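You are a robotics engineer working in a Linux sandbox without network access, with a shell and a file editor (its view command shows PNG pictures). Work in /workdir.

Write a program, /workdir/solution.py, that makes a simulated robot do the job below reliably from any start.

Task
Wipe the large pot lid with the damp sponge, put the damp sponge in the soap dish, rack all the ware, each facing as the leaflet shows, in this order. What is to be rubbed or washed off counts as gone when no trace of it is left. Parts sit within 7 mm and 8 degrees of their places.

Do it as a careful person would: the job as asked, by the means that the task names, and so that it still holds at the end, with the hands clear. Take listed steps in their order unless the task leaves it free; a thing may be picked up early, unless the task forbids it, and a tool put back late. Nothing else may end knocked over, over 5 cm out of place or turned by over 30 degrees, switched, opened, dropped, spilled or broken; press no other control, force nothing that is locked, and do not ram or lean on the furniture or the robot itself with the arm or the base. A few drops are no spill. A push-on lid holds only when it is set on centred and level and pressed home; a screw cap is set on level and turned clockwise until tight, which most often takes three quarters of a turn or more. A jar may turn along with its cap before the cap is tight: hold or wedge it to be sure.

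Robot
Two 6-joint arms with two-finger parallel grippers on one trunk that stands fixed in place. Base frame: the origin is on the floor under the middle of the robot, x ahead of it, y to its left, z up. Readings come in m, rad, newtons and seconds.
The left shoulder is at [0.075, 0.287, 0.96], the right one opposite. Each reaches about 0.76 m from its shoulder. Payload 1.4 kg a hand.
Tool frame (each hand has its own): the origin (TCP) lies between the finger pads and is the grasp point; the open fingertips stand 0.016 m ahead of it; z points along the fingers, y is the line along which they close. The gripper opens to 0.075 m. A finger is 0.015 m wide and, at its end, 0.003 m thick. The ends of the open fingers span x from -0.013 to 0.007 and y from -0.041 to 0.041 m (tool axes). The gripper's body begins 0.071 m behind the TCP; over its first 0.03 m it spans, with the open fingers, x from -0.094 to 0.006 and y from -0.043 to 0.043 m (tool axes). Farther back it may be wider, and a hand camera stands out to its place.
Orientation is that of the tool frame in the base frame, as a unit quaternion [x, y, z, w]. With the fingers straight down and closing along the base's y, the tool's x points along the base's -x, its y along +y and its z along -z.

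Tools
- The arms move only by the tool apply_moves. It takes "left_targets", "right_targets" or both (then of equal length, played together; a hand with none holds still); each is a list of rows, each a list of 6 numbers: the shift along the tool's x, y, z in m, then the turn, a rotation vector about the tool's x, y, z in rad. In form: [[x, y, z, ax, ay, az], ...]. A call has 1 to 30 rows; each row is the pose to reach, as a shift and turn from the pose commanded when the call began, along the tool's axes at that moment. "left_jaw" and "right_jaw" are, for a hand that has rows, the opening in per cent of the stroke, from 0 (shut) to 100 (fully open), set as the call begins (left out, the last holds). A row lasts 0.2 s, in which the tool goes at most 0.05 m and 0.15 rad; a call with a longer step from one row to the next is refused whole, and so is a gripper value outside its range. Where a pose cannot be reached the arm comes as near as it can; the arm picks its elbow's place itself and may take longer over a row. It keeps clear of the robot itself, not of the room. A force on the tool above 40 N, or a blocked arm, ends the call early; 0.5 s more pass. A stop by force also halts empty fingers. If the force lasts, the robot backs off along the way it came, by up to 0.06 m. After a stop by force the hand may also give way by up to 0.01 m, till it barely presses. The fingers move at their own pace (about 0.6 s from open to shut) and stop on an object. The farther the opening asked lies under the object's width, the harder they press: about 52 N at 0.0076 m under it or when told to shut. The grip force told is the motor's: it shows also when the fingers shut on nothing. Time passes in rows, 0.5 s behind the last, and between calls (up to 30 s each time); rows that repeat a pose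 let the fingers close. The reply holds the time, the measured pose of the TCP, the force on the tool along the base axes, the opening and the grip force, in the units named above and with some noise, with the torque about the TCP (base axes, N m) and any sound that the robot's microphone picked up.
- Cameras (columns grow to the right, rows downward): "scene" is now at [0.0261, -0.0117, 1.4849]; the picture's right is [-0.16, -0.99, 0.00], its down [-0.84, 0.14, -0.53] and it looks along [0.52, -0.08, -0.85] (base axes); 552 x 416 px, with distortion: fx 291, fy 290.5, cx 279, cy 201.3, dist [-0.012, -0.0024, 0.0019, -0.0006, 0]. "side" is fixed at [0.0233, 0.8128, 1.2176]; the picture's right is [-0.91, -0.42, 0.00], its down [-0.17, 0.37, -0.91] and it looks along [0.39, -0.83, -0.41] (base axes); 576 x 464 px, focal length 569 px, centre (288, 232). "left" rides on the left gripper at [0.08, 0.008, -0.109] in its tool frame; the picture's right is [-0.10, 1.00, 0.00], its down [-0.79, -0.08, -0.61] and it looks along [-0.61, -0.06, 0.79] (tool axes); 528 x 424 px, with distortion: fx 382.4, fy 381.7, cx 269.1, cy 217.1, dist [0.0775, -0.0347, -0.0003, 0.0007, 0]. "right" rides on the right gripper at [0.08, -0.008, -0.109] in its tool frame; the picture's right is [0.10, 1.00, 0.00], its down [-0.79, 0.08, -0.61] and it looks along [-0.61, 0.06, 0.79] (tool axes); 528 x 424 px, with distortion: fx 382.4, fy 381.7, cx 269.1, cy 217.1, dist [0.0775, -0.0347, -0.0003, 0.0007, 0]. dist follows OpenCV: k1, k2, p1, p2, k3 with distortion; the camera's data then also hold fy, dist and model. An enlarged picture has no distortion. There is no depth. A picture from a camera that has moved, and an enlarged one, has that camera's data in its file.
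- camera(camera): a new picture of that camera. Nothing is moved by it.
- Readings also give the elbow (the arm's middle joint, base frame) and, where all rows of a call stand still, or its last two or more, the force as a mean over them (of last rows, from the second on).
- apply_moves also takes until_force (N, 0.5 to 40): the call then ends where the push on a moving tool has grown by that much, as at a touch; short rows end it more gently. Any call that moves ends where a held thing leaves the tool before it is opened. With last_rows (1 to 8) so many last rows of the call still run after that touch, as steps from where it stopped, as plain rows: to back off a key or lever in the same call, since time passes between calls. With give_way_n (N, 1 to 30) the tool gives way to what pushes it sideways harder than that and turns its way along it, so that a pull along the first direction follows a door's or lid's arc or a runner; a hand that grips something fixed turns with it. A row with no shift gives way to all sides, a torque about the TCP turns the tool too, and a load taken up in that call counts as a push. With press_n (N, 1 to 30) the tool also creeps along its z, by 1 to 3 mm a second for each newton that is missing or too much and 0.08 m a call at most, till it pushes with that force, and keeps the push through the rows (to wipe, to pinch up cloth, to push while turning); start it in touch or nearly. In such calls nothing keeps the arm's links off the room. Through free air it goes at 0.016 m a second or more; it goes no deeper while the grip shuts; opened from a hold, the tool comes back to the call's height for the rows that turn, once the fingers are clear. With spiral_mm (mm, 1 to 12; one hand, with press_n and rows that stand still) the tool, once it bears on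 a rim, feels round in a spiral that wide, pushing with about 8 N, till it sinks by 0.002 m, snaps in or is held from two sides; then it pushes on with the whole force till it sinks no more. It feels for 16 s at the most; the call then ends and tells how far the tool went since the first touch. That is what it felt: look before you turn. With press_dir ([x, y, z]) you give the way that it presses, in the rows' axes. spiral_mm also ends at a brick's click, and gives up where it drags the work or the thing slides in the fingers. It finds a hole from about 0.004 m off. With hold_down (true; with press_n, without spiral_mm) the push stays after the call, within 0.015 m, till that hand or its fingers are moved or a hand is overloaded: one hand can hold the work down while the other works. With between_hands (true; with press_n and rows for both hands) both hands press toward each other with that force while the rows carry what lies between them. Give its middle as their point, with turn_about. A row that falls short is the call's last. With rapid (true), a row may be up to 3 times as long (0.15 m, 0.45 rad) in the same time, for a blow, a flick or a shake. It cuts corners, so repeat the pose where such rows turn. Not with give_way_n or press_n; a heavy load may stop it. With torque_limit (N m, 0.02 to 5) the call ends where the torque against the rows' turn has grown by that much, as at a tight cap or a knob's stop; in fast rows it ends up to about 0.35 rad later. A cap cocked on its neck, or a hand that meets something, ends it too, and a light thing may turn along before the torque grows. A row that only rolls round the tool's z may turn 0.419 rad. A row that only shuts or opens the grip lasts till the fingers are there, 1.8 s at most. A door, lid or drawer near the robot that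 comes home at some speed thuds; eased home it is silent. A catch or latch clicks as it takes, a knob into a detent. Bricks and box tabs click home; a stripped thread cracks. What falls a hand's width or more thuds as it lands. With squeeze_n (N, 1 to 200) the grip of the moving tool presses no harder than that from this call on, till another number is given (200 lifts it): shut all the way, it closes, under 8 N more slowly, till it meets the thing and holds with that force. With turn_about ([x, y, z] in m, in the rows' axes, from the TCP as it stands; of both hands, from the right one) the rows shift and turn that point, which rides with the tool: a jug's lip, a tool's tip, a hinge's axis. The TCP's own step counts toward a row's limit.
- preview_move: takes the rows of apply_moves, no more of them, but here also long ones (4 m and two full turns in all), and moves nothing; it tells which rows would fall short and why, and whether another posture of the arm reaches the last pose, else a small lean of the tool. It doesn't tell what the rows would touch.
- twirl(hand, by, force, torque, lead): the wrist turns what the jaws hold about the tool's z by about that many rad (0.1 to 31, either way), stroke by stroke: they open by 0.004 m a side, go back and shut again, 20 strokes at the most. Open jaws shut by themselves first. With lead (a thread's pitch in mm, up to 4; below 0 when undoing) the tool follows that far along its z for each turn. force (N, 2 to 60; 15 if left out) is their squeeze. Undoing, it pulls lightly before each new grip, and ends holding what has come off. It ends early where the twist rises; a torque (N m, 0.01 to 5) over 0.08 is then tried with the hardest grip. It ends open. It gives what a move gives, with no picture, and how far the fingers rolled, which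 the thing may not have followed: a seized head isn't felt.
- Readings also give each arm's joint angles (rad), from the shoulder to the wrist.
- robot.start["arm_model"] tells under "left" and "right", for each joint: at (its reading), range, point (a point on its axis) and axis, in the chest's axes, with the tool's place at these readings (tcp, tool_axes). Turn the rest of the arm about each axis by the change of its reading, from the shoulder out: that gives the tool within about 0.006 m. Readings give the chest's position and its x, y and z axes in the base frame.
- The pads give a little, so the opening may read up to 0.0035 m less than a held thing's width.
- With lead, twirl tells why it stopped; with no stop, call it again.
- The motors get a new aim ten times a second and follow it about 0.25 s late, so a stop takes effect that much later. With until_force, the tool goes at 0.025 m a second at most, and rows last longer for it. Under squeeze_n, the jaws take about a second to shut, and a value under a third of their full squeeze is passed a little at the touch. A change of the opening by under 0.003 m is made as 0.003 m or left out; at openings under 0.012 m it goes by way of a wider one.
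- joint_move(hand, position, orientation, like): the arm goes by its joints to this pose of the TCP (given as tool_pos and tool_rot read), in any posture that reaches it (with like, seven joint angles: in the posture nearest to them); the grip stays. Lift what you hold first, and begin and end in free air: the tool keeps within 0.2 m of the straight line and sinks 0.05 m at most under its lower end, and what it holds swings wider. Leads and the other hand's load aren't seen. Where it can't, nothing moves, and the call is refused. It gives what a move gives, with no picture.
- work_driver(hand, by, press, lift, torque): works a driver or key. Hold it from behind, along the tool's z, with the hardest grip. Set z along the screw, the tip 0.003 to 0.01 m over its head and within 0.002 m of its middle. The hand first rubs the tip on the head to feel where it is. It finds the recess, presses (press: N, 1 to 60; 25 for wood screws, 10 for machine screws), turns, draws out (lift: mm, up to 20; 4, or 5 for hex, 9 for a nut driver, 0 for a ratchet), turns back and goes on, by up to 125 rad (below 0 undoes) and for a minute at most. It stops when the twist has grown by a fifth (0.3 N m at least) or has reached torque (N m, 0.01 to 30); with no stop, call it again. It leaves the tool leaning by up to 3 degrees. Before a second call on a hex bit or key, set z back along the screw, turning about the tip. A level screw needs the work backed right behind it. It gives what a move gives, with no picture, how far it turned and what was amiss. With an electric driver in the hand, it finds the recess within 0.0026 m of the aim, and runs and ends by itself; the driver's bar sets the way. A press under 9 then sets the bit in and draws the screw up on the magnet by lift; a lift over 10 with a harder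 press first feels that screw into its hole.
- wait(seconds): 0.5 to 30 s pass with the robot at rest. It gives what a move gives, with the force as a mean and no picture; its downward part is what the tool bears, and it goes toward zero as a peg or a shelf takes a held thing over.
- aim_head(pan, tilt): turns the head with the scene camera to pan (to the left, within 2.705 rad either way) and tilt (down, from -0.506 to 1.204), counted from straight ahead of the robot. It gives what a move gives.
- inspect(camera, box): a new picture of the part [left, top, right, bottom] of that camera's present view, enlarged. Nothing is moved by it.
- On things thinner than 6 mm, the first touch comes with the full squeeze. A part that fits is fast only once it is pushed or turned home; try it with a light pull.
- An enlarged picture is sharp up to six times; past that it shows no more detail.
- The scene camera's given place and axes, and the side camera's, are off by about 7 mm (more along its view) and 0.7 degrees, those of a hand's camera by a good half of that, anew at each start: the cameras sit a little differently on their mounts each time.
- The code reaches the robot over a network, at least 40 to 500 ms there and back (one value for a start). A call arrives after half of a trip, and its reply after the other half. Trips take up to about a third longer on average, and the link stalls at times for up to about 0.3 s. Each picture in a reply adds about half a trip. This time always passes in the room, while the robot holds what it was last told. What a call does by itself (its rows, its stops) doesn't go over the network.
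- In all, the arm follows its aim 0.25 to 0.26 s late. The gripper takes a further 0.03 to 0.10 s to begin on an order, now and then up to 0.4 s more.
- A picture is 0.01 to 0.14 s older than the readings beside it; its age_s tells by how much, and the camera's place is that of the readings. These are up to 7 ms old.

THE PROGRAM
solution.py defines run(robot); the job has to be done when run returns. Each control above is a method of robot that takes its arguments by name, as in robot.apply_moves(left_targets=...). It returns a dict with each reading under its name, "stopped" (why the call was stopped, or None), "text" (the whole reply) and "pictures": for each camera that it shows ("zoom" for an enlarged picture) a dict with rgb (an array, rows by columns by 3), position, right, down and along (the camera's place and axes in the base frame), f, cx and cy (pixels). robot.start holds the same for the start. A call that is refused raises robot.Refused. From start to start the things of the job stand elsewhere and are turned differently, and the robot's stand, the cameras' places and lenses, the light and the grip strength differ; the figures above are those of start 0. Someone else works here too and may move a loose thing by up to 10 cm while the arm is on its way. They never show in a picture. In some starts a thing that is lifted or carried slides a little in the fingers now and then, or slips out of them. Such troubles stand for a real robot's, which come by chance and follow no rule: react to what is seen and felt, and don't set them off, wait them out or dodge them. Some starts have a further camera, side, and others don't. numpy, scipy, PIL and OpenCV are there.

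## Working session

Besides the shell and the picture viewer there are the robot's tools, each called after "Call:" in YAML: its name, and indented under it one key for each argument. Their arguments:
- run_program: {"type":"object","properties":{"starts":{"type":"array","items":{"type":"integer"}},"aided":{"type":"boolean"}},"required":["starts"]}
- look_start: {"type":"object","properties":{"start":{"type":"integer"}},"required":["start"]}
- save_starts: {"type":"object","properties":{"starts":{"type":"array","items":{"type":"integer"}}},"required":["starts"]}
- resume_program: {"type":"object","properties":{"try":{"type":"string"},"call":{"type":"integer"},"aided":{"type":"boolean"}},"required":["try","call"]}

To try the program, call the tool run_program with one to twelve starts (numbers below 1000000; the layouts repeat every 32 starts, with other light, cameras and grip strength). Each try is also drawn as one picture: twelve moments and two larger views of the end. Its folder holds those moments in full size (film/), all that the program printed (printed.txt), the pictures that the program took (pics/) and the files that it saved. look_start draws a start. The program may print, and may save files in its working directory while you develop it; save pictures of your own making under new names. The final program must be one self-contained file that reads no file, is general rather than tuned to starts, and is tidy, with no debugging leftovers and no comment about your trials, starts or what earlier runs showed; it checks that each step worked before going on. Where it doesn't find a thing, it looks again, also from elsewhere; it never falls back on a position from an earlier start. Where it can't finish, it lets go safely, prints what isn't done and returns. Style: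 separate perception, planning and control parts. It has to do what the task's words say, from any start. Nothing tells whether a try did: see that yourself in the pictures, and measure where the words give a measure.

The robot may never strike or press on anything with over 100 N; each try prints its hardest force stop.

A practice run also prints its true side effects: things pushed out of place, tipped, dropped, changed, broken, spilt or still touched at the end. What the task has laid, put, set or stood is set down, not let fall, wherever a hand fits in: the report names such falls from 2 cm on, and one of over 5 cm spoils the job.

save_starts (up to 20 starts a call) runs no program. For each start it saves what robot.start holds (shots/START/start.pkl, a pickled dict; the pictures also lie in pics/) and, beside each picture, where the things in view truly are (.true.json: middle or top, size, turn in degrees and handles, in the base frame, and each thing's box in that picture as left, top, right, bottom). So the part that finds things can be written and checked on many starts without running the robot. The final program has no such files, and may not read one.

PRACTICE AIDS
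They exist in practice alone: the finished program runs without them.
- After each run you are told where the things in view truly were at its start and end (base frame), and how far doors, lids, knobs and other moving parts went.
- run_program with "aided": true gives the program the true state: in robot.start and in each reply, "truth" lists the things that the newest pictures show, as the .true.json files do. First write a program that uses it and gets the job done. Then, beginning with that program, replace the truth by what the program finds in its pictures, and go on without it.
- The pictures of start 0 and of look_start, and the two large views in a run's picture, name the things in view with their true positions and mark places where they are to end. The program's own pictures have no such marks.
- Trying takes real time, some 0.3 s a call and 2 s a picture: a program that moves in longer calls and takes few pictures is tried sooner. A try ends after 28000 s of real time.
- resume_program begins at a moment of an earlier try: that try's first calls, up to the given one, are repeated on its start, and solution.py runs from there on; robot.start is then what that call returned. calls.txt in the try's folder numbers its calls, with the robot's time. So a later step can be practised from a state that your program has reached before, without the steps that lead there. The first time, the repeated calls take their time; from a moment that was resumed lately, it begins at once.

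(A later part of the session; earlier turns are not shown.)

```bash
cd /workdir && cat src/20_camera.py src/30_things.py
```

```text
# ======================================================================================
# Perception: pictures and edge fitting
# ======================================================================================

def lens_matrix(focal, centre):
    return np.array([[focal[0], 0.0, centre[0]], [0.0, focal[1], centre[1]], [0.0, 0.0, 1.0]])


class View:
    """An undistorted picture, with the pose of its camera (x right, y down, z ahead)."""

    def __init__(self, picture):
        self.focal = np.array([picture["f"], picture.get("fy", picture["f"])], float)
        self.centre = np.array([picture["cx"], picture["cy"]], float) - 0.5
        self.rgb = np.ascontiguousarray(picture["rgb"])
        self.height, self.width = self.rgb.shape[:2]
        seen = np.full((self.height, self.width), 255, np.uint8)
        if "dist" in picture:
            lens = lens_matrix(self.focal, self.centre)
            self.rgb, seen = (cv2.undistort(im, lens, np.array(picture["dist"], float)) for im in (self.rgb, seen))
        self.hidden = cv2.dilate((seen < 255).astype(np.uint8), np.ones((7, 7), np.uint8))
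        axes = Rotation.from_matrix(np.array([picture["right"], picture["down"], picture["along"]]).T)
        self.told = pose(axes.as_matrix(), picture["position"])
        self.at = self.told
        self.smooth = cv2.GaussianBlur(self.rgb.astype(np.float32), (0, 0), 0.7)

    def project(self, points, at=None):
        """Pixels and depths of points, seen from the camera pose `at`."""
        at = self.at if at is None else at
        local = (np.asarray(points) - at[:3, 3]) @ at[:3, :3]
        return local[..., :2] / np.maximum(local[..., 2:], 1e-3) * self.focal + self.centre, local[..., 2]

    def on_level(self, pixels, z):
        """Where the rays of these pixels meet the level z."""
        flat = (np.asarray(pixels, float) - self.centre) / self.focal
        rays = np.concatenate([flat, np.ones_like(flat[..., :1])], -1) @ self.at[:3, :3].T
        return self.at[:3, 3] + rays * (z - self.at[2, 3]) / rays[..., 2:]

    def mask(self, parts, at=None):
        """The pixels that convex parts cover."""
        out = np.zeros((self.height, self.width), np.uint8)
        for part in parts:
            pixels, depth = self.project(part, at)
            if (depth > 0.02).sum() > 2:
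                hull = cv2.convexHull(np.clip(pixels[depth > 0.02], -2e4, 2e4).astype(np.float32))
                cv2.fillConvexPoly(out, np.round(hull * 16).astype(np.int32), 1, cv2.LINE_8, 4)
        return out

    def hide(self, parts, at=None, margin=4):
        self.hidden |= cv2.dilate(self.mask(parts, at), np.ones((2 * margin + 1,) * 2, np.uint8))

    def inside(self, pixels, border=6):
        return ((pixels > border) & (pixels < [self.width - 1 - border, self.height - 1 - border])).all(-1)

    @staticmethod
    def sample(image, pixels):
        pixels = np.atleast_2d(pixels).astype(np.float32)
        grid = pixels if pixels.ndim == 3 else pixels[None]
        values = cv2.remap(image, grid[..., 0], grid[..., 1], cv2.INTER_LINEAR, borderMode=cv2.BORDER_REPLICATE)
        return values if pixels.ndim == 3 else values[0]

    @cached_property
    def grain(self):
        """The direction of the edge at each pixel, as (cos, sin) of twice its angle; short where it is faint."""
        tone = np.log(self.smooth + 15)
        dx, dy = cv2.Sobel(tone, -1, 1, 0, scale=0.125), cv2.Sobel(tone, -1, 0, 1, scale=0.125)
        xx, xy, yy = (dx * dx).sum(2), (dx * dy).sum(2), (dy * dy).sum(2)
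        grain = np.dstack([xx - yy, 2 * xy]) / (xx + yy + 0.02 ** 2)[..., None]
        return cv2.GaussianBlur(grain, (0, 0), 1.0) * (self.hidden == 0)[..., None]

    def looked_up(self, mask, pixels):
        index = np.clip(np.round(pixels).astype(int), 0, [self.width - 1, self.height - 1])
        return mask[index[..., 1], index[..., 0]] > 0


def zoom_boxes(view, points, zoom):
    """Boxes, each enlarged `zoom` times, that together cover the outline of these points."""
    size = np.array([view.width, view.height])
    span = (size / zoom).astype(int)
    pixels = np.clip(view.project(points)[0], 0, size)
    low, high = pixels.min(0), pixels.max(0)
    counts = np.ceil((high - low - 8) / (span - 8)).astype(int).clip(1)
    covered, boxes = view.mask([points]), []
    for cell in np.ndindex(*counts):
        middle = (low + high) / 2 + (cell - (counts - 1) / 2) * (span - 8)
        left, top = np.clip(middle - span / 2, 0, size - span).astype(int).tolist()
        box = [left, top, left + int(span[0]), top + int(span[1])]
        if covered[box[1]:box[3], box[0]:box[2]].mean() > 0.03:
            boxes.append(box)
    return boxes


def overhead_view(views, points, grain=0.001):
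    """Pictures from one place joined into one that looks straight down and shows these points."""
    place = views[0].at[:3, 3]
    focal = place[2] / grain
    flat = focal * (place[:2] - points[:, :2])[:, ::-1] / (place[2] - points[:, 2:])
    centre, size = -flat.min(0), np.ptp(flat, axis=0).astype(int)
    axes = np.array([-Y, -X, -Z])
    rgb, seen = np.zeros((size[1], size[0], 3), np.uint8), np.zeros((size[1], size[0]), np.uint8)
    for view in views:
        warp = lens_matrix((focal, focal), centre) @ axes @ view.at[:3, :3] @ np.linalg.inv(lens_matrix(view.focal, view.centre))
        here = cv2.warpPerspective(np.pad(np.ones_like(view.hidden)[2:-2, 2:-2], 2), warp, size.tolist(), flags=cv2.INTER_NEAREST) > 0
        rgb[here], seen[here] = cv2.warpPerspective(view.rgb, warp, size.tolist())[here], 1
    joined = View(dict(rgb=rgb, f=focal, cx=centre[0] + 0.5, cy=centre[1] + 0.5, position=place,
                       right=axes[0], down=axes[1], along=axes[2]))
    joined.hidden = cv2.dilate(1 - seen, np.ones((7, 7), np.uint8))
    return joined


def along_loops(view, loops, at, step):
    """Points every few pixels along closed lines, and the normals of their pixels."""
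    starts = np.vstack([np.zeros((0, 3))] + loops)
    ends = np.vstack([np.zeros((0, 3))] + [np.roll(loop, -1, axis=0) for loop in loops])
    along = view.project(ends, at)[0] - view.project(starts, at)[0]
    lengths = np.clip(norm(along), 1e-6, 900.0)
    way = np.arange(step / 2, lengths.sum(), step)
    edge = np.searchsorted(np.cumsum(lengths), way).clip(0, len(lengths) - 1)
    share = 1 - (np.cumsum(lengths)[edge] - way) / lengths[edge]
    points = starts[edge] + (ends - starts)[edge] * share[:, None]
    normals = along[edge, ::-1] * [1, -1] / np.maximum(norm(along[edge]), 1e-6)[:, None]
    pixels, depth = view.project(points, at)
    keep = view.inside(pixels) & (depth > 0.02)
    return points[keep], normals[keep]


def outline(view, parts, at, step=3.0):
    """Points on the joint outline of convex parts, and the outward normals of their pixels."""
    loops = []
    for part in parts:
        pixels, depth = view.project(part, at)
        if depth.min() > 0.02:
            loops.append(part[cv2.convexHull(pixels.astype(np.float32), returnPoints=False)[:, 0]])
    points, normals = along_loops(view, loops, at, step)
    pixels, covered = view.project(points, at)[0], view.mask(parts, at)
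    keep = ~view.looked_up(covered, pixels + 1.5 * normals) & ~view.looked_up(covered, pixels + 2.5 * normals)
    return points[keep], normals[keep]


def strongest_edges(view, image, pixels, normals, reach, least):
    """Offsets (pixels) along the normals to the nearest strong edge, and which were found.

    In a grey image only steps from bright to dark count; in a colour image any step does.
    """
    steps = np.arange(-reach - 1, reach + 1.01, 0.5)
    profiles = view.sample(image, pixels[:, None] + steps[:, None] * normals[:, None])
    slope = profiles[:, :-2] - profiles[:, 2:]
    slope, steps = norm(slope) if slope.ndim == 3 else slope, steps[1:-1]
    peak = np.zeros_like(slope)
    peak[:, 1:-1] = slope[:, 1:-1] * ((slope[:, 1:-1] >= slope[:, :-2]) & (slope[:, 1:-1] > slope[:, 2:]))
    k = np.clip((np.sqrt(np.maximum(peak, 0)) * np.exp(-0.5 * (steps / reach) ** 2)).argmax(1), 1, len(steps) - 2)
    rows = np.arange(len(k))
    a, b, c = slope[rows, k - 1], slope[rows, k], slope[rows, k + 1]
    return steps[k] + 0.5 * np.clip(0.5 * (a - c) / np.minimum(a - 2 * b + c, -1e-6), -1, 1), peak[rows, k] > least


def normal_slopes(view, points, normals, at):
    """How fast each pixel moves along its normal as its point moves (pixels per m)."""
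    local = (points - at[:3, 3]) @ at[:3, :3]
    flat = normals * view.focal
    return np.c_[flat, -(flat * local[:, :2]).sum(1) / local[:, 2]] / local[:, 2:] @ at[:3, :3].T


@dataclass
class Fit:
    """A fitted pose, its information matrix, and how many of the looked-for edge points agree."""
    at: np.ndarray
    information: np.ndarray
    share: float
    count: int


def fit_pose(view, edges, start, expected, spread, reaches, of_camera=False):
    """The pose of a model at which its edges fall on those of a picture; or that of the camera to the model.

    edges(view, at) gives the image to search, the model's edge points and their normals.
    spread tells how far the pose may well lie from `expected` (three shifts, three turns).
    """
    prior, fitted = np.diag(np.repeat(spread, 6 // len(spread)) ** -2.0), start

    def camera():
        return fitted if of_camera else inverse(fitted) @ view.at

    for reach in reaches:
        image, points, normals = edges(view, camera())
        sought = len(points)
        if sought < 20:
            return Fit(start, np.zeros((6, 6)), 0.0, 0)
        pixels = view.project(points, camera())[0]
        offsets, found = strongest_edges(view, image, pixels, normals, reach, 5.0)
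        points, normals, aims = points[found], normals[found], (pixels + offsets[:, None] * normals)[found]
        for _ in range(3):
            misses = ((aims - view.project(points, camera())[0]) * normals).sum(1)
            slopes = normal_slopes(view, points, normals, camera())
            if of_camera:
                rows = np.c_[-slopes, np.cross(slopes, points - fitted[:3, 3])]
            else:
                rows = np.c_[slopes @ fitted[:3, :3].T, np.cross(points, slopes) @ fitted[:3, :3].T]
            weights = 0.3 / (1 + (misses / (0.3 * reach)) ** 2)
            information = rows.T @ (rows * weights[:, None])
            step = np.linalg.solve(information + prior, rows.T @ (weights * misses) - prior @ gap(fitted, expected))
            fitted = nudged(fitted, step)
    agree = int((np.abs(misses) < 0.5 * reaches[-1]).sum())
    return Fit(fitted, information, agree / sought, agree)


def drainer_edges(view, at):
    points, normals = outline(view, DRAINER_WHITE, at)
    outside = view.project(points, at)[0] + 2.5 * normals
    keep = view.looked_up(view.mask(DRAINER_DARK, at), outside) & ~view.looked_up(view.hidden, outside)
    return view.smooth.min(2), points[keep], normals[keep]


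def drainer_guesses(view, at, reach, rolls, count):
    """Camera poses near `at` (drainer frame) from which the white parts best match the picture."""
    def band(image):
        return cv2.GaussianBlur(image, (0, 0), 1.2) - cv2.GaussianBlur(image, (0, 0), 7.0)

    image = band(np.log(view.smooth.min(2) + 20)) * (view.hidden == 0)
    image = cv2.copyMakeBorder(image, reach, reach, reach, reach, cv2.BORDER_CONSTANT, value=0)
    guesses = []
    for roll in rolls:
        rolled = at @ spin(Z, roll)
        scores = cv2.matchTemplate(image, band(view.mask(DRAINER_WHITE, rolled).astype(np.float32)), cv2.TM_CCORR)
        rows, columns = np.nonzero(scores == cv2.dilate(scores, np.ones((9, 9))))
        for i in np.argsort(-scores[rows, columns])[:3]:
            turn = 0.9 * np.array([rows[i] - reach, reach - columns[i], 0.0]) / view.focal[0]
            guesses.append((scores[rows[i], columns[i]], rolled @ pose(matrix(turn))))
    return [at for _, at in sorted(guesses, key=lambda g: -g[0])[:count]]


def sight_drainer(view, expected, search):
    """The pose of a hand's camera in the drainer's frame, or None; `search` also tries far from `expected`."""
    def best_from(starts):
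        fits = [fit_pose(view, drainer_edges, at, expected, (0.015, 0.06), (6, 4, 3, 2, 2), True) for at in starts]
        best = max(fits, key=lambda fit: fit.share)
        return best if best.share > 0.78 and best.count > 150 else None

    return best_from([expected] + (drainer_guesses(view, expected, 55, np.linspace(-0.1, 0.1, 7), 9) if search else []))


def sight_fingers(views, opening, expected):
    """The pose of a hand's camera in its tool frame, from the dark fingertips in several pictures."""
    darkness = 255 - np.max([view.smooth.max(2) for view in views], axis=0)

    def edges(view, at):
        points, normals = outline(view, fingertip_parts(opening), at, 2.0)
        keep = points[:, 2] > -0.0155
        return darkness, points[keep], normals[keep]

    starts = [nudged(expected, np.r_[step, 0, 0, 0]) for step in corners(*[(-0.004, 0.004)] * 3)]
    fits = [fit_pose(views[0], edges, at, expected, (0.005, 0.008), (12, 8, 5, 3, 2, 2), True) for at in starts]
    best = max(fits, key=lambda fit: fit.share)
    return best if best.share > 0.7 else None


def locate_drainer(view):
    """The drainer's pose in the base frame from a whole scene picture, or None."""
    cell, level, half = 0.004, 0.775, 65
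    xs, ys = np.arange(0.15, 1.1, cell), np.arange(-0.75, 0.75, cell)
    grid = np.stack(np.meshgrid(xs, ys, [level], indexing="ij"), -1)[:, :, 0]
    plan = view.sample(view.smooth, view.project(grid, view.told)[0])
    red, green, blue = plan.transpose(2, 0, 1)
    teal = (np.minimum(green, blue) - red > 0.2 * green + 4).astype(np.float32)
    dark = (plan.max(2) < 0.55 * np.percentile(red, 75)).astype(np.float32) * (1 - teal)
    u, v = np.meshgrid(*[np.arange(-half, half + 1) * cell] * 2, indexing="ij")
    matches = []
    for yaw in degrees(0, 356, 4):
        x, y = u * np.cos(yaw) + v * np.sin(yaw), v * np.cos(yaw) - u * np.sin(yaw)
        tray = (abs(x) < TRAY_X) & (abs(y) < TRAY_Y - 0.007)
        around = (abs(x) < TRAY_X + 0.02) & (abs(y) < TRAY_Y + 0.02) & ~tray
        seats = (abs(x) < 0.135) & (abs(y - SLOT_Y) < 0.07)
        scores = (cv2.matchTemplate(dark, (tray * np.where(y < 0.04, 1.0, 0.2) - around).astype(np.float32), cv2.TM_CCORR)
                  + cv2.matchTemplate(teal, 4 * seats.astype(np.float32), cv2.TM_CCORR))
        i, j = np.unravel_index(scores.argmax(), scores.shape)
        matches.append((scores[i, j], shift(xs[i + half], ys[j + half], level - 0.03) @ spin(Z, yaw)))
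    fits = []
    for _, guess in sorted(matches, key=lambda m: -m[0])[:4]:
        expected = inverse(guess) @ view.told
        fits += [fit_pose(view, drainer_edges, at, expected, (0.03, 0.02), (3, 3, 2, 2, 2), True)
                 for at in drainer_guesses(view, expected, 12, (-0.03, 0.0, 0.03), 2)]
    best = max(fits, key=lambda fit: fit.share)
    return view.told @ inverse(best.at) if best.share > 0.7 else None


# ======================================================================================
# Perception: the things
# ======================================================================================

ON_TABLE = (0.02, 0.02, 0.003, 0.01, 0.01, 0.3)  # how freely a lying thing's pose is fitted


def thing_edges(kind, step=3.0):
    """The edge model of a kind of thing, for fit_pose."""
    def edges(view, at):
        found = [outline(view, kind.parts, at, step)]
        if kind.tint == "black" and at[2, 3] > 0:
            found.append(outline(view, kind.parts[-1:], at, step / 2))
        if at[2, 3] > kind.height + 0.25 * norm(at[:2, 3]) or len(kind.lines) == 1 and at[2, 3] > kind.height:
            found.append(along_loops(view, kind.lines, at, step))
        points, normals = (np.vstack(column) for column in zip(*found))
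        keep = ~view.looked_up(view.hidden, view.project(points, at)[0])
        return view.smooth, points[keep], normals[keep]
    return edges


def edge_scores(view, kind, at, shifts):
    """How well a thing's edges match the picture (0 to 1) when its pose `at` is shifted by each of `shifts`."""
    _, points, normals = thing_edges(kind)(view, inverse(at) @ view.at)
    if len(points) < 20:
        return np.zeros(len(shifts))
    pick = np.linspace(0, len(points) - 1, 90).astype(int)
    (nx, ny), points = normals[pick].T, carried(at, points[pick])
    grain = view.sample(view.grain, view.project(points + shifts[:, None])[0])
    return (grain[..., 0] @ (nx * nx - ny * ny) + grain[..., 1] @ (2 * nx * ny)) / len(pick)


def tints(view):
    """Masks of the colours that things have, judged against the colour of the table."""
    tone = np.log(cv2.GaussianBlur(view.smooth, (0, 0), 1.5) + 5)
    warm = (tone[..., 0] - tone[..., 2] > 0.2) & (tone[..., 0] > np.percentile(tone[..., 0], 50))
    red, green, blue = (tone - np.median(tone[warm], axis=0)).transpose(2, 0, 1)
    return {"any": np.ones_like(warm), "black": np.maximum(red + 0.4, blue) < -0.6,
            "steel": (blue - red > 0.17) & (green - red < 0.35) & (green - red > -0.03),
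            "green": (green - red > 0.4) & (green - blue > 0.0), "teal": (blue - red > 0.9) & (green - red > 0.55),
            "pink": (red - green > 0.08) & (blue - green > 0.12)}


def sightings(view, kind, spots, tint=None):
    """The best matches (score, pose) of a kind of thing lying at one of these spots."""
    if tint is not None:
        pixels = view.project(spots + kind.height * Z)[0]
        spots = spots[view.looked_up(tint, pixels) & view.inside(pixels)]
    cells, cell_of = np.unique(np.floor(spots / 0.06), axis=0, return_inverse=True)
    matches = []
    for cell in range(len(cells)):
        here = spots[cell_of == cell]
        for yaw in [0.0] if kind.round else degrees(-90, 84, 6):
            scores = edge_scores(view, kind, pose(None, here.mean(0)) @ spin(Z, yaw), here - here.mean(0))
            matches.append((scores.max(), pose(None, here[scores.argmax()]) @ spin(Z, yaw)))
    found = []
    for score, at in sorted(matches, key=lambda match: -match[0]):
        if score > 0.2 and len(found) < 2 * kind.count + 2 and all(norm(at[:3, 3] - old[:3, 3]) > 0.015 for _, old in found):
            at = fit_pose(view, thing_edges(kind), at, at, (0.01, 0.01, 1e-4, 1e-3, 1e-3, 0.1), (3, 2, 2)).at
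            found.append((edge_scores(view, kind, at, np.zeros((1, 3)))[0], at))
    return found


def refine(view, thing, reach):
    """A lying thing's pose from a close picture, if it is within `reach` of where it was; else None."""
    steps = np.arange(-reach, reach + 1e-6, 0.001)
    shifts, best = corners(steps, steps, (-0.004, 0.0, 0.004)), (0.0, None)
    for turn in [0.0] if thing.kind.round else degrees(-9, 9, 3):
        at = thing.at @ spin(Z, turn)
        scores = edge_scores(view, thing.kind, at, shifts)
        best = max(best, (scores.max(), pose(None, shifts[scores.argmax()]) @ at), key=lambda match: match[0])
    if best[1] is None:
        return None
    level = shift(*best[1][:2, 3], thing.at[2, 3]) @ spin(Z, heading(best[1]))
    at = fit_pose(view, thing_edges(thing.kind), best[1], level, ON_TABLE, (5, 3, 3, 3)).at
    view.score = edge_scores(view, thing.kind, at, np.zeros((1, 3)))[0]
    return at if view.score > 0.35 else None


def find_things(view, drainer, wanted):
    """The things that lie on the table around the drainer; `wanted` tells how many of each kind at most."""
    spots = drainer[:3, 3] + corners(np.arange(-0.36, 0.2, 0.0025), np.arange(-0.66, 0.66, 0.0025), (0.0,))
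    spots = spots[DRAINER_SOLIDS[0].moved(drainer).distance(spots) > 0.02]
    colours = tints(view)
    matches = [(score, Thing(kind, at)) for kind in wanted if wanted[kind]
               for score, at in sightings(view, kind, spots, colours[kind.tint])]
    things, covered = [], np.zeros_like(view.hidden)
    for score, thing in sorted(matches, key=lambda match: -match[0]):
        mask = view.mask(thing.parts)
        thing.score = score
        if (score > 0.3 and sum(old.kind is thing.kind for old in things) < wanted[thing.kind]
                and (mask & covered).sum() < 0.45 * mask.sum()):
            things.append(thing)
            covered |= mask
    return things
```

```bash
cd /workdir && cat src/40_kinematics.py src/50_planning.py
```

```text
# ======================================================================================
# Kinematics and calibration
# ======================================================================================

UPPER_ARM, FOREARM, ELBOW_BEND = 0.264, np.hypot(0.245, 0.06), np.arctan2(0.06, 0.245)
SHOULDER_OUT, WRIST_LINK, WRIST_TO_TOOL = 0.02, 0.074, np.array([0.0441, 0.0, 0.1663])
JOINTS = [0, 1, 3, 4, 5, 6]  # the readings hold one more joint, which never moves
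LIMITS = np.array([[-1.9, 1.9], [-1.0, 2.05], [0.035, 2.9], [-1.535, 1.535], [0.035, 3.1], [-2.059, 2.059]])
SIDE = {"left": -1.0, "right": 1.0}
TOOL_AT_ZERO = pose(np.array([[0.0, 0.0, 1.0], [0.0, 1.0, 0.0], [-1.0, 0.0, 0.0]]))


def arm_root(hand):
    """The point of the first joint's axis at shoulder height, in the base frame."""
    return np.array([0.06, -0.3 * SIDE[hand], 0.96])


def arm_frames(hand, q):
    """Shoulder and elbow points, and the frames of the wrist link and the tool, in the base frame."""
    side = SIDE[hand]
    plane = pose(None, arm_root(hand)) @ spin(Z, side * q[..., 0]) @ shift(SHOULDER_OUT, 0.0, 0.0)
    elbow = plane @ spin(Y, q[..., 1]) @ shift(0.0, 0.0, UPPER_ARM)
    wrist = elbow @ spin(Y, q[..., 2] - np.pi / 2) @ shift(0.245, 0.0, 0.06) @ spin(Y, q[..., 3])
    tool = (wrist @ shift(WRIST_LINK, 0.0, 0.0) @ spin(Z, side * (np.pi / 2 - q[..., 4])) @ spin(X, side * q[..., 5])
            @ TOOL_AT_ZERO @ pose(None, WRIST_TO_TOOL))
    return plane[..., :3, 3], elbow[..., :3, 3], wrist, tool


def forward(hand, q):
    return arm_frames(hand, np.asarray(q, float))[3]


def backward(hand, T):
    """Joint angles (elbow up) for tool poses in the base frame, and the reach to spare (m)."""
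    side, x, z = SIDE[hand], T[..., :3, 0], T[..., :3, 2]
    wrist = T[..., :3, 3] - T[..., :3, :3] @ WRIST_TO_TOOL - arm_root(hand)
    yaw = np.arctan2(wrist[..., 1], wrist[..., 0])
    c, s = np.cos(yaw), np.sin(yaw)
    aside = np.arcsin(np.clip(z[..., 1] * c - z[..., 0] * s, -1, 1))
    pitch = np.arctan2(-z[..., 2], z[..., 0] * c + z[..., 1] * s)
    out = np.hypot(wrist[..., 0], wrist[..., 1]) - SHOULDER_OUT - WRIST_LINK * np.cos(pitch)
    up = wrist[..., 2] + WRIST_LINK * np.sin(pitch)
    span = np.hypot(out, up)
    bend = np.arccos(np.clip((span ** 2 - UPPER_ARM ** 2 - FOREARM ** 2) / (2 * UPPER_ARM * FOREARM), -1, 1))
    shoulder = np.arctan2(out, up) - np.arctan2(FOREARM * np.sin(bend), UPPER_ARM + FOREARM * np.cos(bend))
    nod = (pitch - shoulder - bend - ELBOW_BEND + 1.5 * np.pi) % (2 * np.pi) - np.pi
    unrolled = -np.stack([np.sin(pitch) * c, np.sin(pitch) * s, np.cos(pitch)], -1)
    roll = np.arctan2((np.cross(unrolled, x) * z).sum(-1), (unrolled * x).sum(-1))
    q = np.stack([side * yaw, shoulder, bend + ELBOW_BEND, nod, np.pi / 2 - side * aside, side * roll], -1)
    return q, UPPER_ARM + FOREARM - span


def gravity_loads(q):
    """Rough torques of the arm's own weight on its joints (N m)."""
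    pitch = q[..., 1] + q[..., 2] + q[..., 3] - np.pi / 2
    wrist = (0.78 + 0.54 * np.sin(q[..., 4])) * np.cos(pitch)
    elbow = wrist + 17.7 * FOREARM * np.sin(q[..., 1] + q[..., 2] - ELBOW_BEND)
    none = np.zeros_like(pitch)
    return np.stack([none, elbow + 29.4 * UPPER_ARM * np.sin(q[..., 1]), elbow, wrist,
                     0.54 * np.cos(q[..., 4]) * np.sin(pitch), none], -1)


class Calibration:
    """Where an arm truly is for given joint readings, learnt from what its camera sights.

    Unknowns: the pose of the arm's foot, joint offsets, joint sag and the camera's mount.
    """

    SPREAD = np.r_[[0.01] * 3, [0.02] * 3, [0.03] * 6, 1e-6, 0.001, 0.002, 0.006, 0.02, 1e-6, [0.005] * 3, [0.008] * 3]
    USUAL = np.r_[np.zeros(12), 0.0, 0.0005, 0.001, 0.006, 0.02, 0.0, np.zeros(6)]
    PLAY = np.diag([0.0008] * 3 + [0.003] * 3) ** 2

    def __init__(self, hand, base, mount):
        self.hand, self.base, self.nominal_mount = hand, base, mount
        self.values = self.USUAL.copy()
        self.sightings, self.mount_fit = [], None

    def foot(self, values=None):
        """The transform from the base frame to the world, as this arm stands in it."""
        values = self.values if values is None else values
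        root = pose(None, arm_root(self.hand))
        return self.base @ nudged(root, values[:6]) @ inverse(root)

    def mount(self, values=None):
        return nudged(self.nominal_mount, (self.values if values is None else values)[18:])

    def true_joints(self, q, values=None):
        values = self.values if values is None else values
        return q + values[6:12] + values[12:18] * gravity_loads(q)

    def tool(self, q, values=None):
        """The tool's pose in the world for joint readings."""
        return self.foot(values) @ forward(self.hand, self.true_joints(np.asarray(q, float), values))

    def joints(self, T):
        """Joint readings for tool poses in the world, and the reach to spare (m)."""
        true, spare = backward(self.hand, inverse(self.foot()) @ T)
        q = 2 * true - self.true_joints(true)
        return q + true - self.true_joints(q), spare

    def add(self, q, fit, drainer):
        """Learn from the camera's pose as fitted in the drainer's frame."""
        turn = np.kron(np.eye(2), drainer[:3, :3])
        covariance = turn @ np.linalg.inv(fit.information + np.eye(6)) @ turn.T + self.PLAY
        self.sightings.append((q, drainer @ fit.at, np.linalg.cholesky(np.linalg.inv(covariance)).T))
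        self.solve()

    def residuals(self, values):
        """Weighted misses: six for each sighting, then those of the mount and of the usual values."""
        out = []
        if self.sightings:
            q, seen, weights = (np.array(column) for column in zip(*self.sightings))
            out.append((weights @ gap(self.tool(q, values) @ self.mount(values), seen)[..., None]).ravel())
        if self.mount_fit:
            covariance = np.linalg.inv(self.mount_fit.information + np.eye(6)) + np.diag([0.0003] * 3 + [0.001] * 3) ** 2
            out.append(np.linalg.cholesky(np.linalg.inv(covariance)).T @ gap(self.mount(values), self.mount_fit.at))
        return np.concatenate(out + [(values - self.USUAL) / self.SPREAD])

    def solve(self):
        """Least squares in which sightings that disagree with the rest count less."""
        count = 6 * len(self.sightings)
        for round_ in range(4):
            now = self.residuals(self.values)
            slopes = np.array([self.residuals(self.values + step) - now for step in np.diag(self.SPREAD * 1e-3)]).T * 1e3
            trust = np.ones(len(now))
            if round_:
                trust[:count] = np.repeat(1 / np.maximum(norm(now[:count].reshape(-1, 6)) / 4, 1), 6)
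            self.values = self.values - np.linalg.lstsq(slopes * trust[:, None], now * trust, rcond=None)[0] * self.SPREAD
# ======================================================================================
# Planning: clearance, reach and routes
# ======================================================================================

LINK_RADIUS, FAR = 0.036, 0.05


def clearance(points, solids):
    """The least distance of each set of points (..., n, 3) from the solids, up to FAR."""
    sets = points.reshape((-1,) + points.shape[-2:])
    low, high, least = sets.min(1), sets.max(1), np.full(len(sets), FAR + LINK_RADIUS)
    for solid in solids:
        hull = solid.hull()
        near = norm(np.maximum(np.maximum(hull.min(0) - high, low - hull.max(0)), 0.0)) < least
        if near.any():
            least[near] = np.minimum(least[near], solid.distance(sets[near]).min(1))
    return least.reshape(points.shape[:-2])


def off_segment(points, a, b):
    """The least distance of each set of points from its segment."""
    a, along = a[..., None, :], (b - a)[..., None, :]
    share = np.clip(((points - a) * along).sum(-1) / (along ** 2).sum(-1), 0.0, 1.0)
    return norm(points - a - share[..., None] * along).min(-1)


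def link(a, b):
    axis = np.cross(Z, b - a)
    return Solid(pose(matrix(axis / max(norm(axis), 1e-9) * angle_between(Z, b - a)), (a + b) / 2),
                 (LINK_RADIUS, norm(b - a) / 2 + LINK_RADIUS))


def robot_solids(base):
    """The robot's deck, the feet of its arms and its mast."""
    solids = [block((-0.4, 0.16), (-0.46, 0.46), (0.0, 0.865)), drum(0.05, 0.8, 1.6)]
    return [s.moved(base) for s in solids + [drum(0.055, 0.8, 1.0, arm_root(hand)[:2]) for hand in HANDS]]


def arm_solids(calibration, q):
    shoulder, elbow, wrist, tool = arm_frames(calibration.hand, calibration.true_joints(q))
    solids = [link(shoulder, elbow), link(elbow, wrist[:3, 3]), link(wrist[:3, 3], tool[:3, 3] - tool[:3, :3] @ WRIST_TO_TOOL),
              block((-0.096, 0.007), (-0.06, 0.06), (-0.2, -0.03)).moved(tool),
              block((-0.05, 0.007), (-0.045, 0.045), (-0.03, FINGER_TIP)).moved(tool),
              block((0.0, 0.105), (-0.022, 0.022), (-0.14, -0.1)).moved(tool)]
    return [s.moved(calibration.foot()) for s in solids]


class Planner:
    """Reach, clearance and routes for one arm among given solids."""

    def __init__(self, calibration, solids):
        self.calibration, self.solids = calibration, solids
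        self.random = np.random.default_rng(0)

    def ease(self, T):
        """How far tool poses lie within the arm's limits (rad; below zero is out of reach)."""
        q, spare = self.calibration.joints(T)
        bend = np.sign(spare) * np.sqrt(15.0 * np.abs(spare)) - 0.2
        wrist = np.pi / 2 - 0.12 - np.abs(q[..., 4] - np.pi / 2)
        return np.minimum(np.minimum(q - LIMITS[:, 0], LIMITS[:, 1] - q).min(-1) - 0.02, np.minimum(bend, wrist))

    def room_at(self, q, body):
        """The clearance of the arm and of `body` (points in the tool frame) at joint readings."""
        shoulder, elbow, wrist, tool = arm_frames(self.calibration.hand, self.calibration.true_joints(q))
        foot, wrist, points = self.calibration.foot(), wrist[..., :3, 3], carried(tool, body)
        knuckle = tool[..., :3, 3] - tool[..., :3, :3] @ WRIST_TO_TOOL
        spine = np.stack([wrist + share * (elbow - wrist) for share in (0.0, 0.15, 0.3, 0.5)]
                         + [knuckle, (wrist + knuckle) / 2], -2)
        own = np.minimum(off_segment(points, shoulder, elbow) - 0.06, off_segment(points, elbow, wrist) - 0.04)
        return np.minimum.reduce([clearance(carried(foot, points), self.solids), np.where(own < 0, own, FAR),
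                                  clearance(carried(foot, spine), self.solids) - LINK_RADIUS])

    def room(self, T, body):
        return self.room_at(self.calibration.joints(T)[0], body)

    def route(self, start, goal, body):
        """Corner points in joint space of a short way that keeps its distance."""
        ends = np.array([start, goal])
        margins = np.minimum(self.room_at(ends, body), 0.03)
        tools = self.calibration.tool(ends)
        lifted = [[q for q, T in zip(self.calibration.joints(raised)[0], raised) if self.ease(T) > 0] + [end]
                  for end, tool in zip(ends, tools)
                  for raised in [np.array([shift(0.0, 0.0, up) @ tool @ shift(0.0, 0.0, -back)
                                           for up in (0.03, 0.07, 0.12) for back in (0.0, 0.05)])]]
        for count, spread in ((1, 0.0), (40, 0.25), (80, 0.45), (160, 0.7), (300, 0.9)):
            first, last = (np.array(qs)[self.random.integers(len(qs), size=count)] if spread else end[None]
                           for qs, end in zip(lifted, ends))
            middle = (first + last) / 2 + spread * self.random.normal(size=(count, 6)) * [0.5, 0.7, 0.7, 1, 1, 1]
            middle = np.clip(middle, [-1.8, -0.6, 0.5, -1.5, 0.2, -2.0], LIMITS[:, 1] - [0.1, 0.1, 0.3, 0.04, 0.17, 0.05])
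            ways = np.stack(np.broadcast_arrays(start, first, middle if spread else (first + last) / 2, last, goal), 1)
            for way in ways[np.argsort(norm(np.diff(ways, axis=1)).sum(1))]:
                qs = np.vstack([start, subdivided(self.calibration.hand, way, 0.02, 0.08)])
                moved = np.r_[0.0, np.cumsum(norm(np.diff(self.calibration.tool(qs)[:, :3, 3], axis=0)))]
                needed = np.minimum(np.minimum(margins[0] + 0.15 * moved, margins[1] + 0.15 * (moved[-1] - moved)), 0.03) - 0.004
                if all((self.room_at(qs[part], body) > needed[part]).all() for part in (np.s_[::4], np.s_[:])):
                    return way
        raise Trouble("no clear way for the arm")


def subdivided(hand, way, length, angle):
    """Joint readings along a way (its start left out) in steps of at most this length and angle."""
    out = []
    for a, b in zip(way, way[1:]):
        probe = forward(hand, np.linspace(a, b, 9))
        steps = gap(probe[1:], probe[:-1]) * 8
        count = max(norm(steps[:, :3]).max() / length, norm(steps[:, 3:]).max() / angle, np.abs(b - a).max() / angle)
        out += list(np.linspace(a, b, int(np.ceil(count)) + 1)[1:])
    return np.array(out or [way[-1]])


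def looking_pose(planner, drainer, visited):
    """A tool pose with a good view of the drainer, in a posture unlike those visited."""
    n, draw = 4000, planner.random.uniform
    tools = tool_pose(np.zeros(3), draw(-1.6, 1.6, n), draw(-0.5, 0.9, n), draw(-1.9, 1.9, n))
    cameras = tools @ planner.calibration.mount()
    sight = cameras[:, :3, 2] - 0.25 * cameras[:, :3, 1]
    aims = carried(drainer, np.c_[draw(-0.06, 0.03, n), draw(-0.06, 0.1, n), np.full(n, 0.04)])
    tools[:, :3, 3] = aims - sight * draw(0.2, 0.36, (n, 1)) - cameras[:, :3, 3]
    tools = tools[(sight[:, 2] < -0.5) & (planner.ease(tools) > 0.05)]
    tools = tools[planner.room(tools, hand_points(STROKE)) > (0.045 if len(visited) < 2 else 0.035)]
    if not len(tools):
        raise Trouble("there is no place from which to look at the drainer")
    q = planner.calibration.joints(tools)[0]
    if not visited:
        return tools[np.argmax((tools @ planner.calibration.mount())[:, 2, 3] - 0.05 * np.abs(q[:, 5]))]
    return tools[norm((q[:, None] - visited) * [3, 2, 1.5, 1, 1, 0.6]).min(1).argmax()]
```

```bash
cd /workdir && cat src/70_control.py src/80_job.py dev/debug.py dev/e6.py build.sh m.sh
```

```text
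# ======================================================================================
# Control
# ======================================================================================

class Arm:
    """One arm's readings and moves.  Poses are true poses of the tool in the world."""

    FRICTION = np.array([0.0005, 0.004, 0.0, 0.01, 0.007, 0.008])  # how far each joint trails its command

    def __init__(self, robot, hand, base):
        self.robot, self.hand = robot, hand
        self.note(robot.start)
        mount = inverse(forward(hand, self.q)) @ View(robot.start["pictures"][hand]).told
        self.calibration = Calibration(hand, base, mount)
        self.aim, self.command, self.lead, self.trim = self.q, self.q, np.zeros(6), np.zeros(6)
        self.jaw = STROKE

    def note(self, reply):
        self.q = np.array(reply[f"{self.hand}_joint angles"])[JOINTS]
        self.opening, self.force = reply[f"{self.hand}_opening"], np.array(reply[f"{self.hand}_wrist_force"])
        self.stopped = reply.get("stopped")

    @property
    def at(self):
        return self.calibration.tool(self.q)

    def play(self, qs, jaw=None, **options):
        """Run through joint readings, a row for each, with the joints' friction made up for."""
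        self.jaw = self.jaw if jaw is None else float(np.clip(jaw, 0.0, STROKE))
        commands = [self.command]
        for q in qs:
            self.lead = np.clip(self.lead + 3 * (q - self.aim), -self.FRICTION, self.FRICTION)
            self.aim = q
            commands.append(q + self.lead + self.trim)
        for first in range(0, len(qs), 30):
            tools = forward(self.hand, commands[first:first + 31])
            relative = inverse(tools[0]) @ tools[1:]
            rows = np.c_[relative[:, :3, 3], rotvec(relative[:, :3, :3])].tolist()
            self.note(self.robot.apply_moves(**{f"{self.hand}_targets": rows, f"{self.hand}_jaw": 100 * self.jaw / STROKE}, **options))
            self.command = commands[first + len(rows)]
            if self.stopped:
                self.aim, self.command, self.lead, self.trim = self.q, self.q, np.zeros(6), np.zeros(6)
                return False
        return True

    def settle(self, tolerance=0.001, tries=4):
        """Correct the command until the tool is at its aim."""
        for _ in range(tries):
            miss = gap(forward(self.hand, self.aim), forward(self.hand, self.q))
            if norm(miss[:3]) < tolerance and norm(miss[3:]) < 10 * tolerance:
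                return
            short = np.clip(self.aim - self.q, -0.05, 0.05)
            self.trim = self.trim + 0.7 * short
            self.lead = np.clip(self.lead + [0.0, 0.5, 0.0, 1.0, 1.0, 1.0] * short, -self.FRICTION, self.FRICTION)
            self.play([self.aim])

    def follow(self, poses, speed=0.06, jaw=None, **options):
        """Move on straight lines through poses, at about this speed (m/s); tells whether it got there."""
        last, qs = self.calibration.tool(self.aim), []
        for T in poses:
            step = gap(T, last)
            count = int(np.ceil(max(norm(step[:3]), 0.2 * norm(step[3:]), 1e-4) / (0.2 * speed)))
            qs += list(self.calibration.joints(between(last, T, count))[0])
            last = T
        return self.play(subdivided(self.hand, [self.aim] + qs, 0.035, 0.11), jaw, **options)

    def travel(self, way, jaw=None):
        """Go along a planned way, slowly at both ends."""
        qs = subdivided(self.hand, np.vstack([self.aim, way[1:]]), 0.033, 0.11)
        ends = np.vstack([self.aim, qs])
        if not self.play(np.vstack([(ends[0] + ends[1]) / 2, qs[:-1], (ends[-2] + ends[-1]) / 2, qs[-1], qs[-1]]), jaw):
            raise Trouble(f"the {self.hand} arm was stopped on its way")

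    def grip(self, opening, squeeze=None):
        self.play([self.aim], opening, **({} if squeeze is None else {"squeeze_n": squeeze}))

    def look(self):
        """A picture from the hand's camera, with the hand masked out."""
        view = View(self.robot.camera(camera=self.hand)["pictures"][self.hand])
        view.hide(hand_parts(self.opening), self.calibration.mount(), 4 if self.calibration.mount_fit else 12)
        view.at = self.at @ self.calibration.mount()
        return view


# ======================================================================================
# The workplace: what is where, and how an arm gets there
# ======================================================================================

TABLE_HEIGHT = 0.742
PARKED = {"left": tool_pose((0.2, 0.55, 0.24), 1.0), "right": tool_pose((0.17, -0.58, 0.24), -1.1)}


class Workplace:
    """Keeps the picture of the table up to date and brings the arms to poses on it."""

    def __init__(self, robot):
        self.robot, self.base = robot, shift(0.0, 0.0, -TABLE_HEIGHT)
        self.arms = {hand: Arm(robot, hand, self.base) for hand in HANDS}
        self.held = dict.fromkeys(HANDS)  # (thing, its pose in the tool frame)
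        self.drainer, self.scene, self.things = None, None, []

    # ----- obstacles and moves

    def fixtures(self):
        if self.drainer is None:
            return robot_solids(self.base) + [block((0.1, 1.2), (-1.0, 1.0), (-0.1, 0.1))]
        x = self.drainer[0, 3]
        table, leaflet = block((x - 0.36, 1.3), (-1.0, 1.0), (-0.1, -SKIM)), block((x + 0.17, 1.3), (-0.9, 0.35), (0.0, 0.3))
        return robot_solids(self.base) + [table, leaflet] + [solid.moved(self.drainer) for solid in DRAINER_SOLIDS]

    def planner(self, hand, but=None, more=()):
        other = self.arms[HANDS[1 - HANDS.index(hand)]]
        skipped = [but] + [held[0] for held in self.held.values() if held]
        solids = [solid for thing in self.things + list(more) if thing not in skipped for solid in thing.solids]
        return Planner(self.arms[hand].calibration, self.fixtures() + solids + arm_solids(other.calibration, other.q))

    def go(self, hand, T, jaw=None):
        """Travel to a tool pose, clear of everything."""
        arm, body = self.arms[hand], hand_points(STROKE if self.held[hand] is None else self.arms[hand].opening)
        if self.held[hand]:
            thing, in_hand = self.held[hand]
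            body = np.vstack([body] + [carried(in_hand, solid.hull()) for solid in thing.kind.solids])
        planner = self.planner(hand)
        if planner.ease(T) < -0.1:
            raise Trouble(f"the {hand} arm cannot reach there")
        arm.travel(planner.route(arm.aim, arm.calibration.joints(T)[0], body), jaw)

    def park(self, *hands):
        for hand in hands or HANDS:
            if norm(gap(self.arms[hand].at, PARKED[hand])[:3]) > 0.05:
                self.go(hand, PARKED[hand])

    # ----- the scene camera

    def zoomed(self, area):
        """Enlarged pictures of the scene camera that cover an area."""
        views = [View(self.robot.inspect(camera="scene", box=box)["pictures"]["zoom"]) for box in zoom_boxes(self.scene, area, 4)]
        for view in views:
            view.at = self.scene.at @ inverse(self.scene.told) @ view.told
        return views

    def find_drainer(self):
        """Fix the world frame on the drainer."""
        self.scene = View(self.robot.camera(camera="scene")["pictures"]["scene"])
        found = locate_drainer(self.scene)
        if found is None:
            raise Trouble("the drainer is not in sight")
        level = shift(0.0, 0.0, -found[2, 3])
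        self.scene.at = level @ self.scene.told
        area = carried(level @ found, corners((-0.16, 0.16), (-0.24, 0.24), (0.0, 0.07)))
        view = overhead_view(self.zoomed(area), area)
        upright = shift(*found[:2, 3], 0.0) @ spin(Z, heading(found))
        fit = fit_pose(view, drainer_edges, inverse(level @ found) @ view.at, inverse(upright) @ view.at,
                       (0.02, 0.015), (6, 4, 3, 2, 2, 2), True)
        found = inverse(level) @ view.at @ inverse(fit.at)
        self.drainer, self.base = shift(*found[:2, 3], 0.0) @ spin(Z, heading(found)), shift(0.0, 0.0, -found[2, 3])
        self.scene.at = self.drainer @ inverse(found) @ self.scene.told
        for arm in self.arms.values():
            arm.calibration.base = self.base

    def survey(self):
        """Find anew all that has not been put away."""
        self.park()
        area = self.drainer[:3, 3] + corners((-0.38, 0.22), (-0.7, 0.7), (0.0, 0.09))
        view, done = overhead_view(self.zoomed(area), area), [thing for thing in self.things if thing.done]
        for thing in done:
            view.hide(thing.parts, margin=1)
        wanted = {kind: kind.count - sum(thing.kind is kind for thing in done) for kind in KINDS}
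        self.things = done + find_things(view, self.drainer, wanted)

    # ----- the hands' cameras

    def sight(self, hand, view):
        """Improve an arm's calibration by a picture that shows the drainer."""
        arm = self.arms[hand]
        expected = inverse(self.drainer) @ view.at
        fit = sight_drainer(view, expected, len(arm.calibration.sightings) < 2) or sight_drainer(view, expected, True)
        if fit:
            arm.calibration.add(arm.q, fit, self.drainer)
        return fit

    def calibrate(self, hand):
        arm, views, visited = self.arms[hand], [], []
        while len(arm.calibration.sightings) < 7 or not arm.calibration.mount_fit:
            if len(views) > 16:
                raise Trouble(f"the {hand} camera does not make out the drainer")
            self.go(hand, looking_pose(self.planner(hand), self.drainer, visited))
            visited.append(arm.q)
            views.append(arm.look())
            self.sight(hand, views[-1])
            if len(views) > 3 and not arm.calibration.mount_fit:
                arm.calibration.mount_fit = sight_fingers(views, arm.opening, arm.calibration.nominal_mount)
                arm.calibration.solve()
        self.park(hand)




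import pickle, os, sys, time
np.set_printoptions(precision=2, suppress=True, linewidth=200)
LOG = open('log.txt', 'a')
def log(*a):
    print(*a, file=LOG, flush=True)
class Spy:
    def __init__(s, robot, n=0):
        s.r, s.n, s.start, s.Refused, s.t, s.calls = robot, n, robot.start, robot.Refused, 0, []
    def __getattr__(s, k):
        if k.startswith('__'): raise AttributeError(k)
        f = getattr(s.r, k)
        def g(**kw):
            s.n += 1
            r = f(**kw); s.last = r; s.t = r.get('t', s.t)
            extra = [l for l in r['text'].split('\n') if not l.startswith(('t:', 'left_', 'right_', 'chest', 'head', 'left joints allow', 'right joints allow'))]
            if k not in ('camera', 'inspect') and (r.get('stopped') or extra): log('  call', s.n, k, 't', s.t, r.get('stopped'), extra)
            return r
        return g
def save(w, name):
    r = w.robot; w.robot = None
    for a in w.arms.values(): a.robot = None
    pickle.dump((r.n, w), open(name + '.pkl', 'wb')); log('SAVED', name, 'call', r.n, 't', r.t); print('SAVED', name, 'call', r.n)
    w.robot = r
    for a in w.arms.values(): a.robot = r
def restore(robot, path):
    n, w = pickle.load(open('/workdir/runs/' + path + '.pkl', 'rb'))
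    w.robot = Spy(robot, n)
    for a in w.arms.values(): a.robot = w.robot
    return w
import types
_m = types.ModuleType('solx'); sys.modules['solx'] = _m
for _k, _v in list(globals().items()):
    if isinstance(_v, type) and _v.__module__ == __name__: _v.__module__ = 'solx'; setattr(_m, _k, _v)
def _kind(name): return next(k for k in KINDS if k.name == name)
_kind.__module__ = 'solx'; _m._kind = _kind
Kind.__reduce__ = lambda s: (_kind, (s.name,))
NPIC = [0]
def draw(view, things, name, extra=()):
    im = view.rgb[:, :, ::-1].copy()
    for t in things:
        at = inverse(t.at) @ view.at; _, p, n = thing_edges(t.kind, 6.0)(view, at)
        for u in view.project(p, at)[0]: cv2.circle(im, (int(u[0] * 16), int(u[1] * 16)), 8, (0, 0, 255), -1, cv2.LINE_AA, 4)
    NPIC[0] += 1; cv2.imwrite('d%03d_%s.png' % (NPIC[0], name), im)
def snap(w, p, name, size=0.13, cams=('side', 'scene')):
    ims = []
    for c in cams:
        if c not in w.robot.start.get('pictures', {}) and c == 'side' and not getattr(w, 'side', 0): continue
        if c in HANDS: ims.append(w.robot.camera(camera=c)['pictures'][c]['rgb']); continue
        v = w.scene if c == 'scene' else w.side
        u, z = v.project(np.array(p)); h = size * v.focal[0] / z
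        b = [max(0, u[0] - h), max(0, u[1] - .8 * h), min(v.width, u[0] + h), min(v.height, u[1] + .8 * h)]
        ims.append(w.robot.inspect(camera=c, box=[int(x) for x in b])['pictures']['zoom']['rgb'])
    NPIC[0] += 1; cv2.imwrite('d%03d_%s.png' % (NPIC[0], name), np.hstack([cv2.resize(i[:, :, ::-1], (500, 400), interpolation=cv2.INTER_AREA) for i in ims]))
def begin(robot, hands=HANDS):
    w = Workplace(Spy(robot))
    w.side = 0
    w.park(); w.find_drainer(); w.survey()
    if 'side' in robot.start['pictures']: w.side = View(robot.start['pictures']['side']); w.side.at = w.base @ w.side.told
    for t in w.things: log(t.kind.name, t.at[:3, 3] * 1000, round(np.degrees(heading(t.at))))
    for h in hands: w.calibrate(h); log(h, w.arms[h].calibration.values * 1000)
    save(w, 'calibrated')
    return w
def plate_in_slot(k,th,d):
    xc=(SLOTS[k][0]+SLOTS[k][1])/2
    return shift(xc,SLOT_Y,WIRE_Z)@spin(Y,np.pi/2-th)@shift(d-PLATE_RADIUS,0,-0.00665)
def grasp(psi,roll): return spin(Z,psi)@tool_pose((-0.0625,0,0.0127),0,np.pi/2,roll)@shift(0,0,-FINGER_TIP)
def run(robot):
    w=restore(robot,'016_start0/atplate');h='left';a=w.arms[h];D=w.drainer
    plate=max((t for t in w.things if t.kind is PLATE),key=lambda t:t.at[1,3])
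    G=a.calibration.tool(a.aim)
    a.grip(0,15);a.follow([shift(0,0,0.07)@G],0.04);a.grip(0,200);a.follow([shift(0,0,0.12)@G]);log(a.opening)
    roll=np.pi/2
    w.held[h]=(plate,inverse(grasp(0,roll)))
    w.go('right',D@tool_pose((-0.015,-0.07,0.12),np.pi/2,np.radians(42)))
    th=np.radians(25);psi=np.radians(-30)
    T=lambda d,th=th:D@plate_in_slot(2,th,d)@grasp(psi,roll)
    log([w.planner(h).ease(T(d)) for d in(-0.04,0,0.046)])
    w.go(h,T(-0.04));a.follow([T(-0.012)]);a.settle();p=carried(D,[[-0.02,SLOT_Y,0.08]])[0]
    snap(w,p,'pre',0.12,('side','scene','right'));save(w,'preinsert')
    for d in (0.01,0.022,0.034,0.046):
        ok=a.follow([T(d)],0.02,until_force=6);log(d,ok,a.opening,a.force,gap(a.at,T(d))*1000);snap(w,p,'d%d'%(d*1000),0.12,('side','scene','right'))
        if not ok: break
    a.grip(0.012);snap(w,p,'open',0.12,('side','scene','right'))
    a.follow([a.at@shift(0,0,-0.04)],0.03);snap(w,p,'back',0.12,('side','scene','right'))
#!/bin/bash
# build.sh [experiment.py] : joins src/*.py (plus an experiment that overrides run) into solution.py
cd /workdir; cat src/*.py > dev/sol.py; cp dev/sol.py solution.py
if [ -n "$1" ]; then cat dev/debug.py "$1" >> solution.py; fi
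python3 -m py_compile solution.py
#!/bin/bash
# m.sh rundir pattern cols [w h]
python3 - "$@" <<'P'
import sys,glob,cv2,numpy as np
d,pat,cols=sys.argv[1],sys.argv[2],int(sys.argv[3])
fs=sorted(set(f for p in pat.split(',') for f in glob.glob(f'/workdir/runs/{d}/{p}')))
ims=[cv2.imread(f) for f in fs]
W=int(sys.argv[4]) if len(sys.argv)>4 else ims[0].shape[1];H=int(W*ims[0].shape[0]/ims[0].shape[1])
ims=[cv2.resize(i,(W,H),interpolation=cv2.INTER_AREA) for i in ims]
for i,f in zip(ims,fs): cv2.putText(i,f.split('/')[-1][:-4],(4,14),0,0.5,(0,0,255),1,cv2.LINE_AA)
while len(ims)%cols: ims.append(ims[0]*0)
cv2.imwrite('/workdir/pics/m.png',np.vstack([np.hstack(ims[i:i+cols]) for i in range(0,len(ims),cols)]));print(len(fs))
P
```

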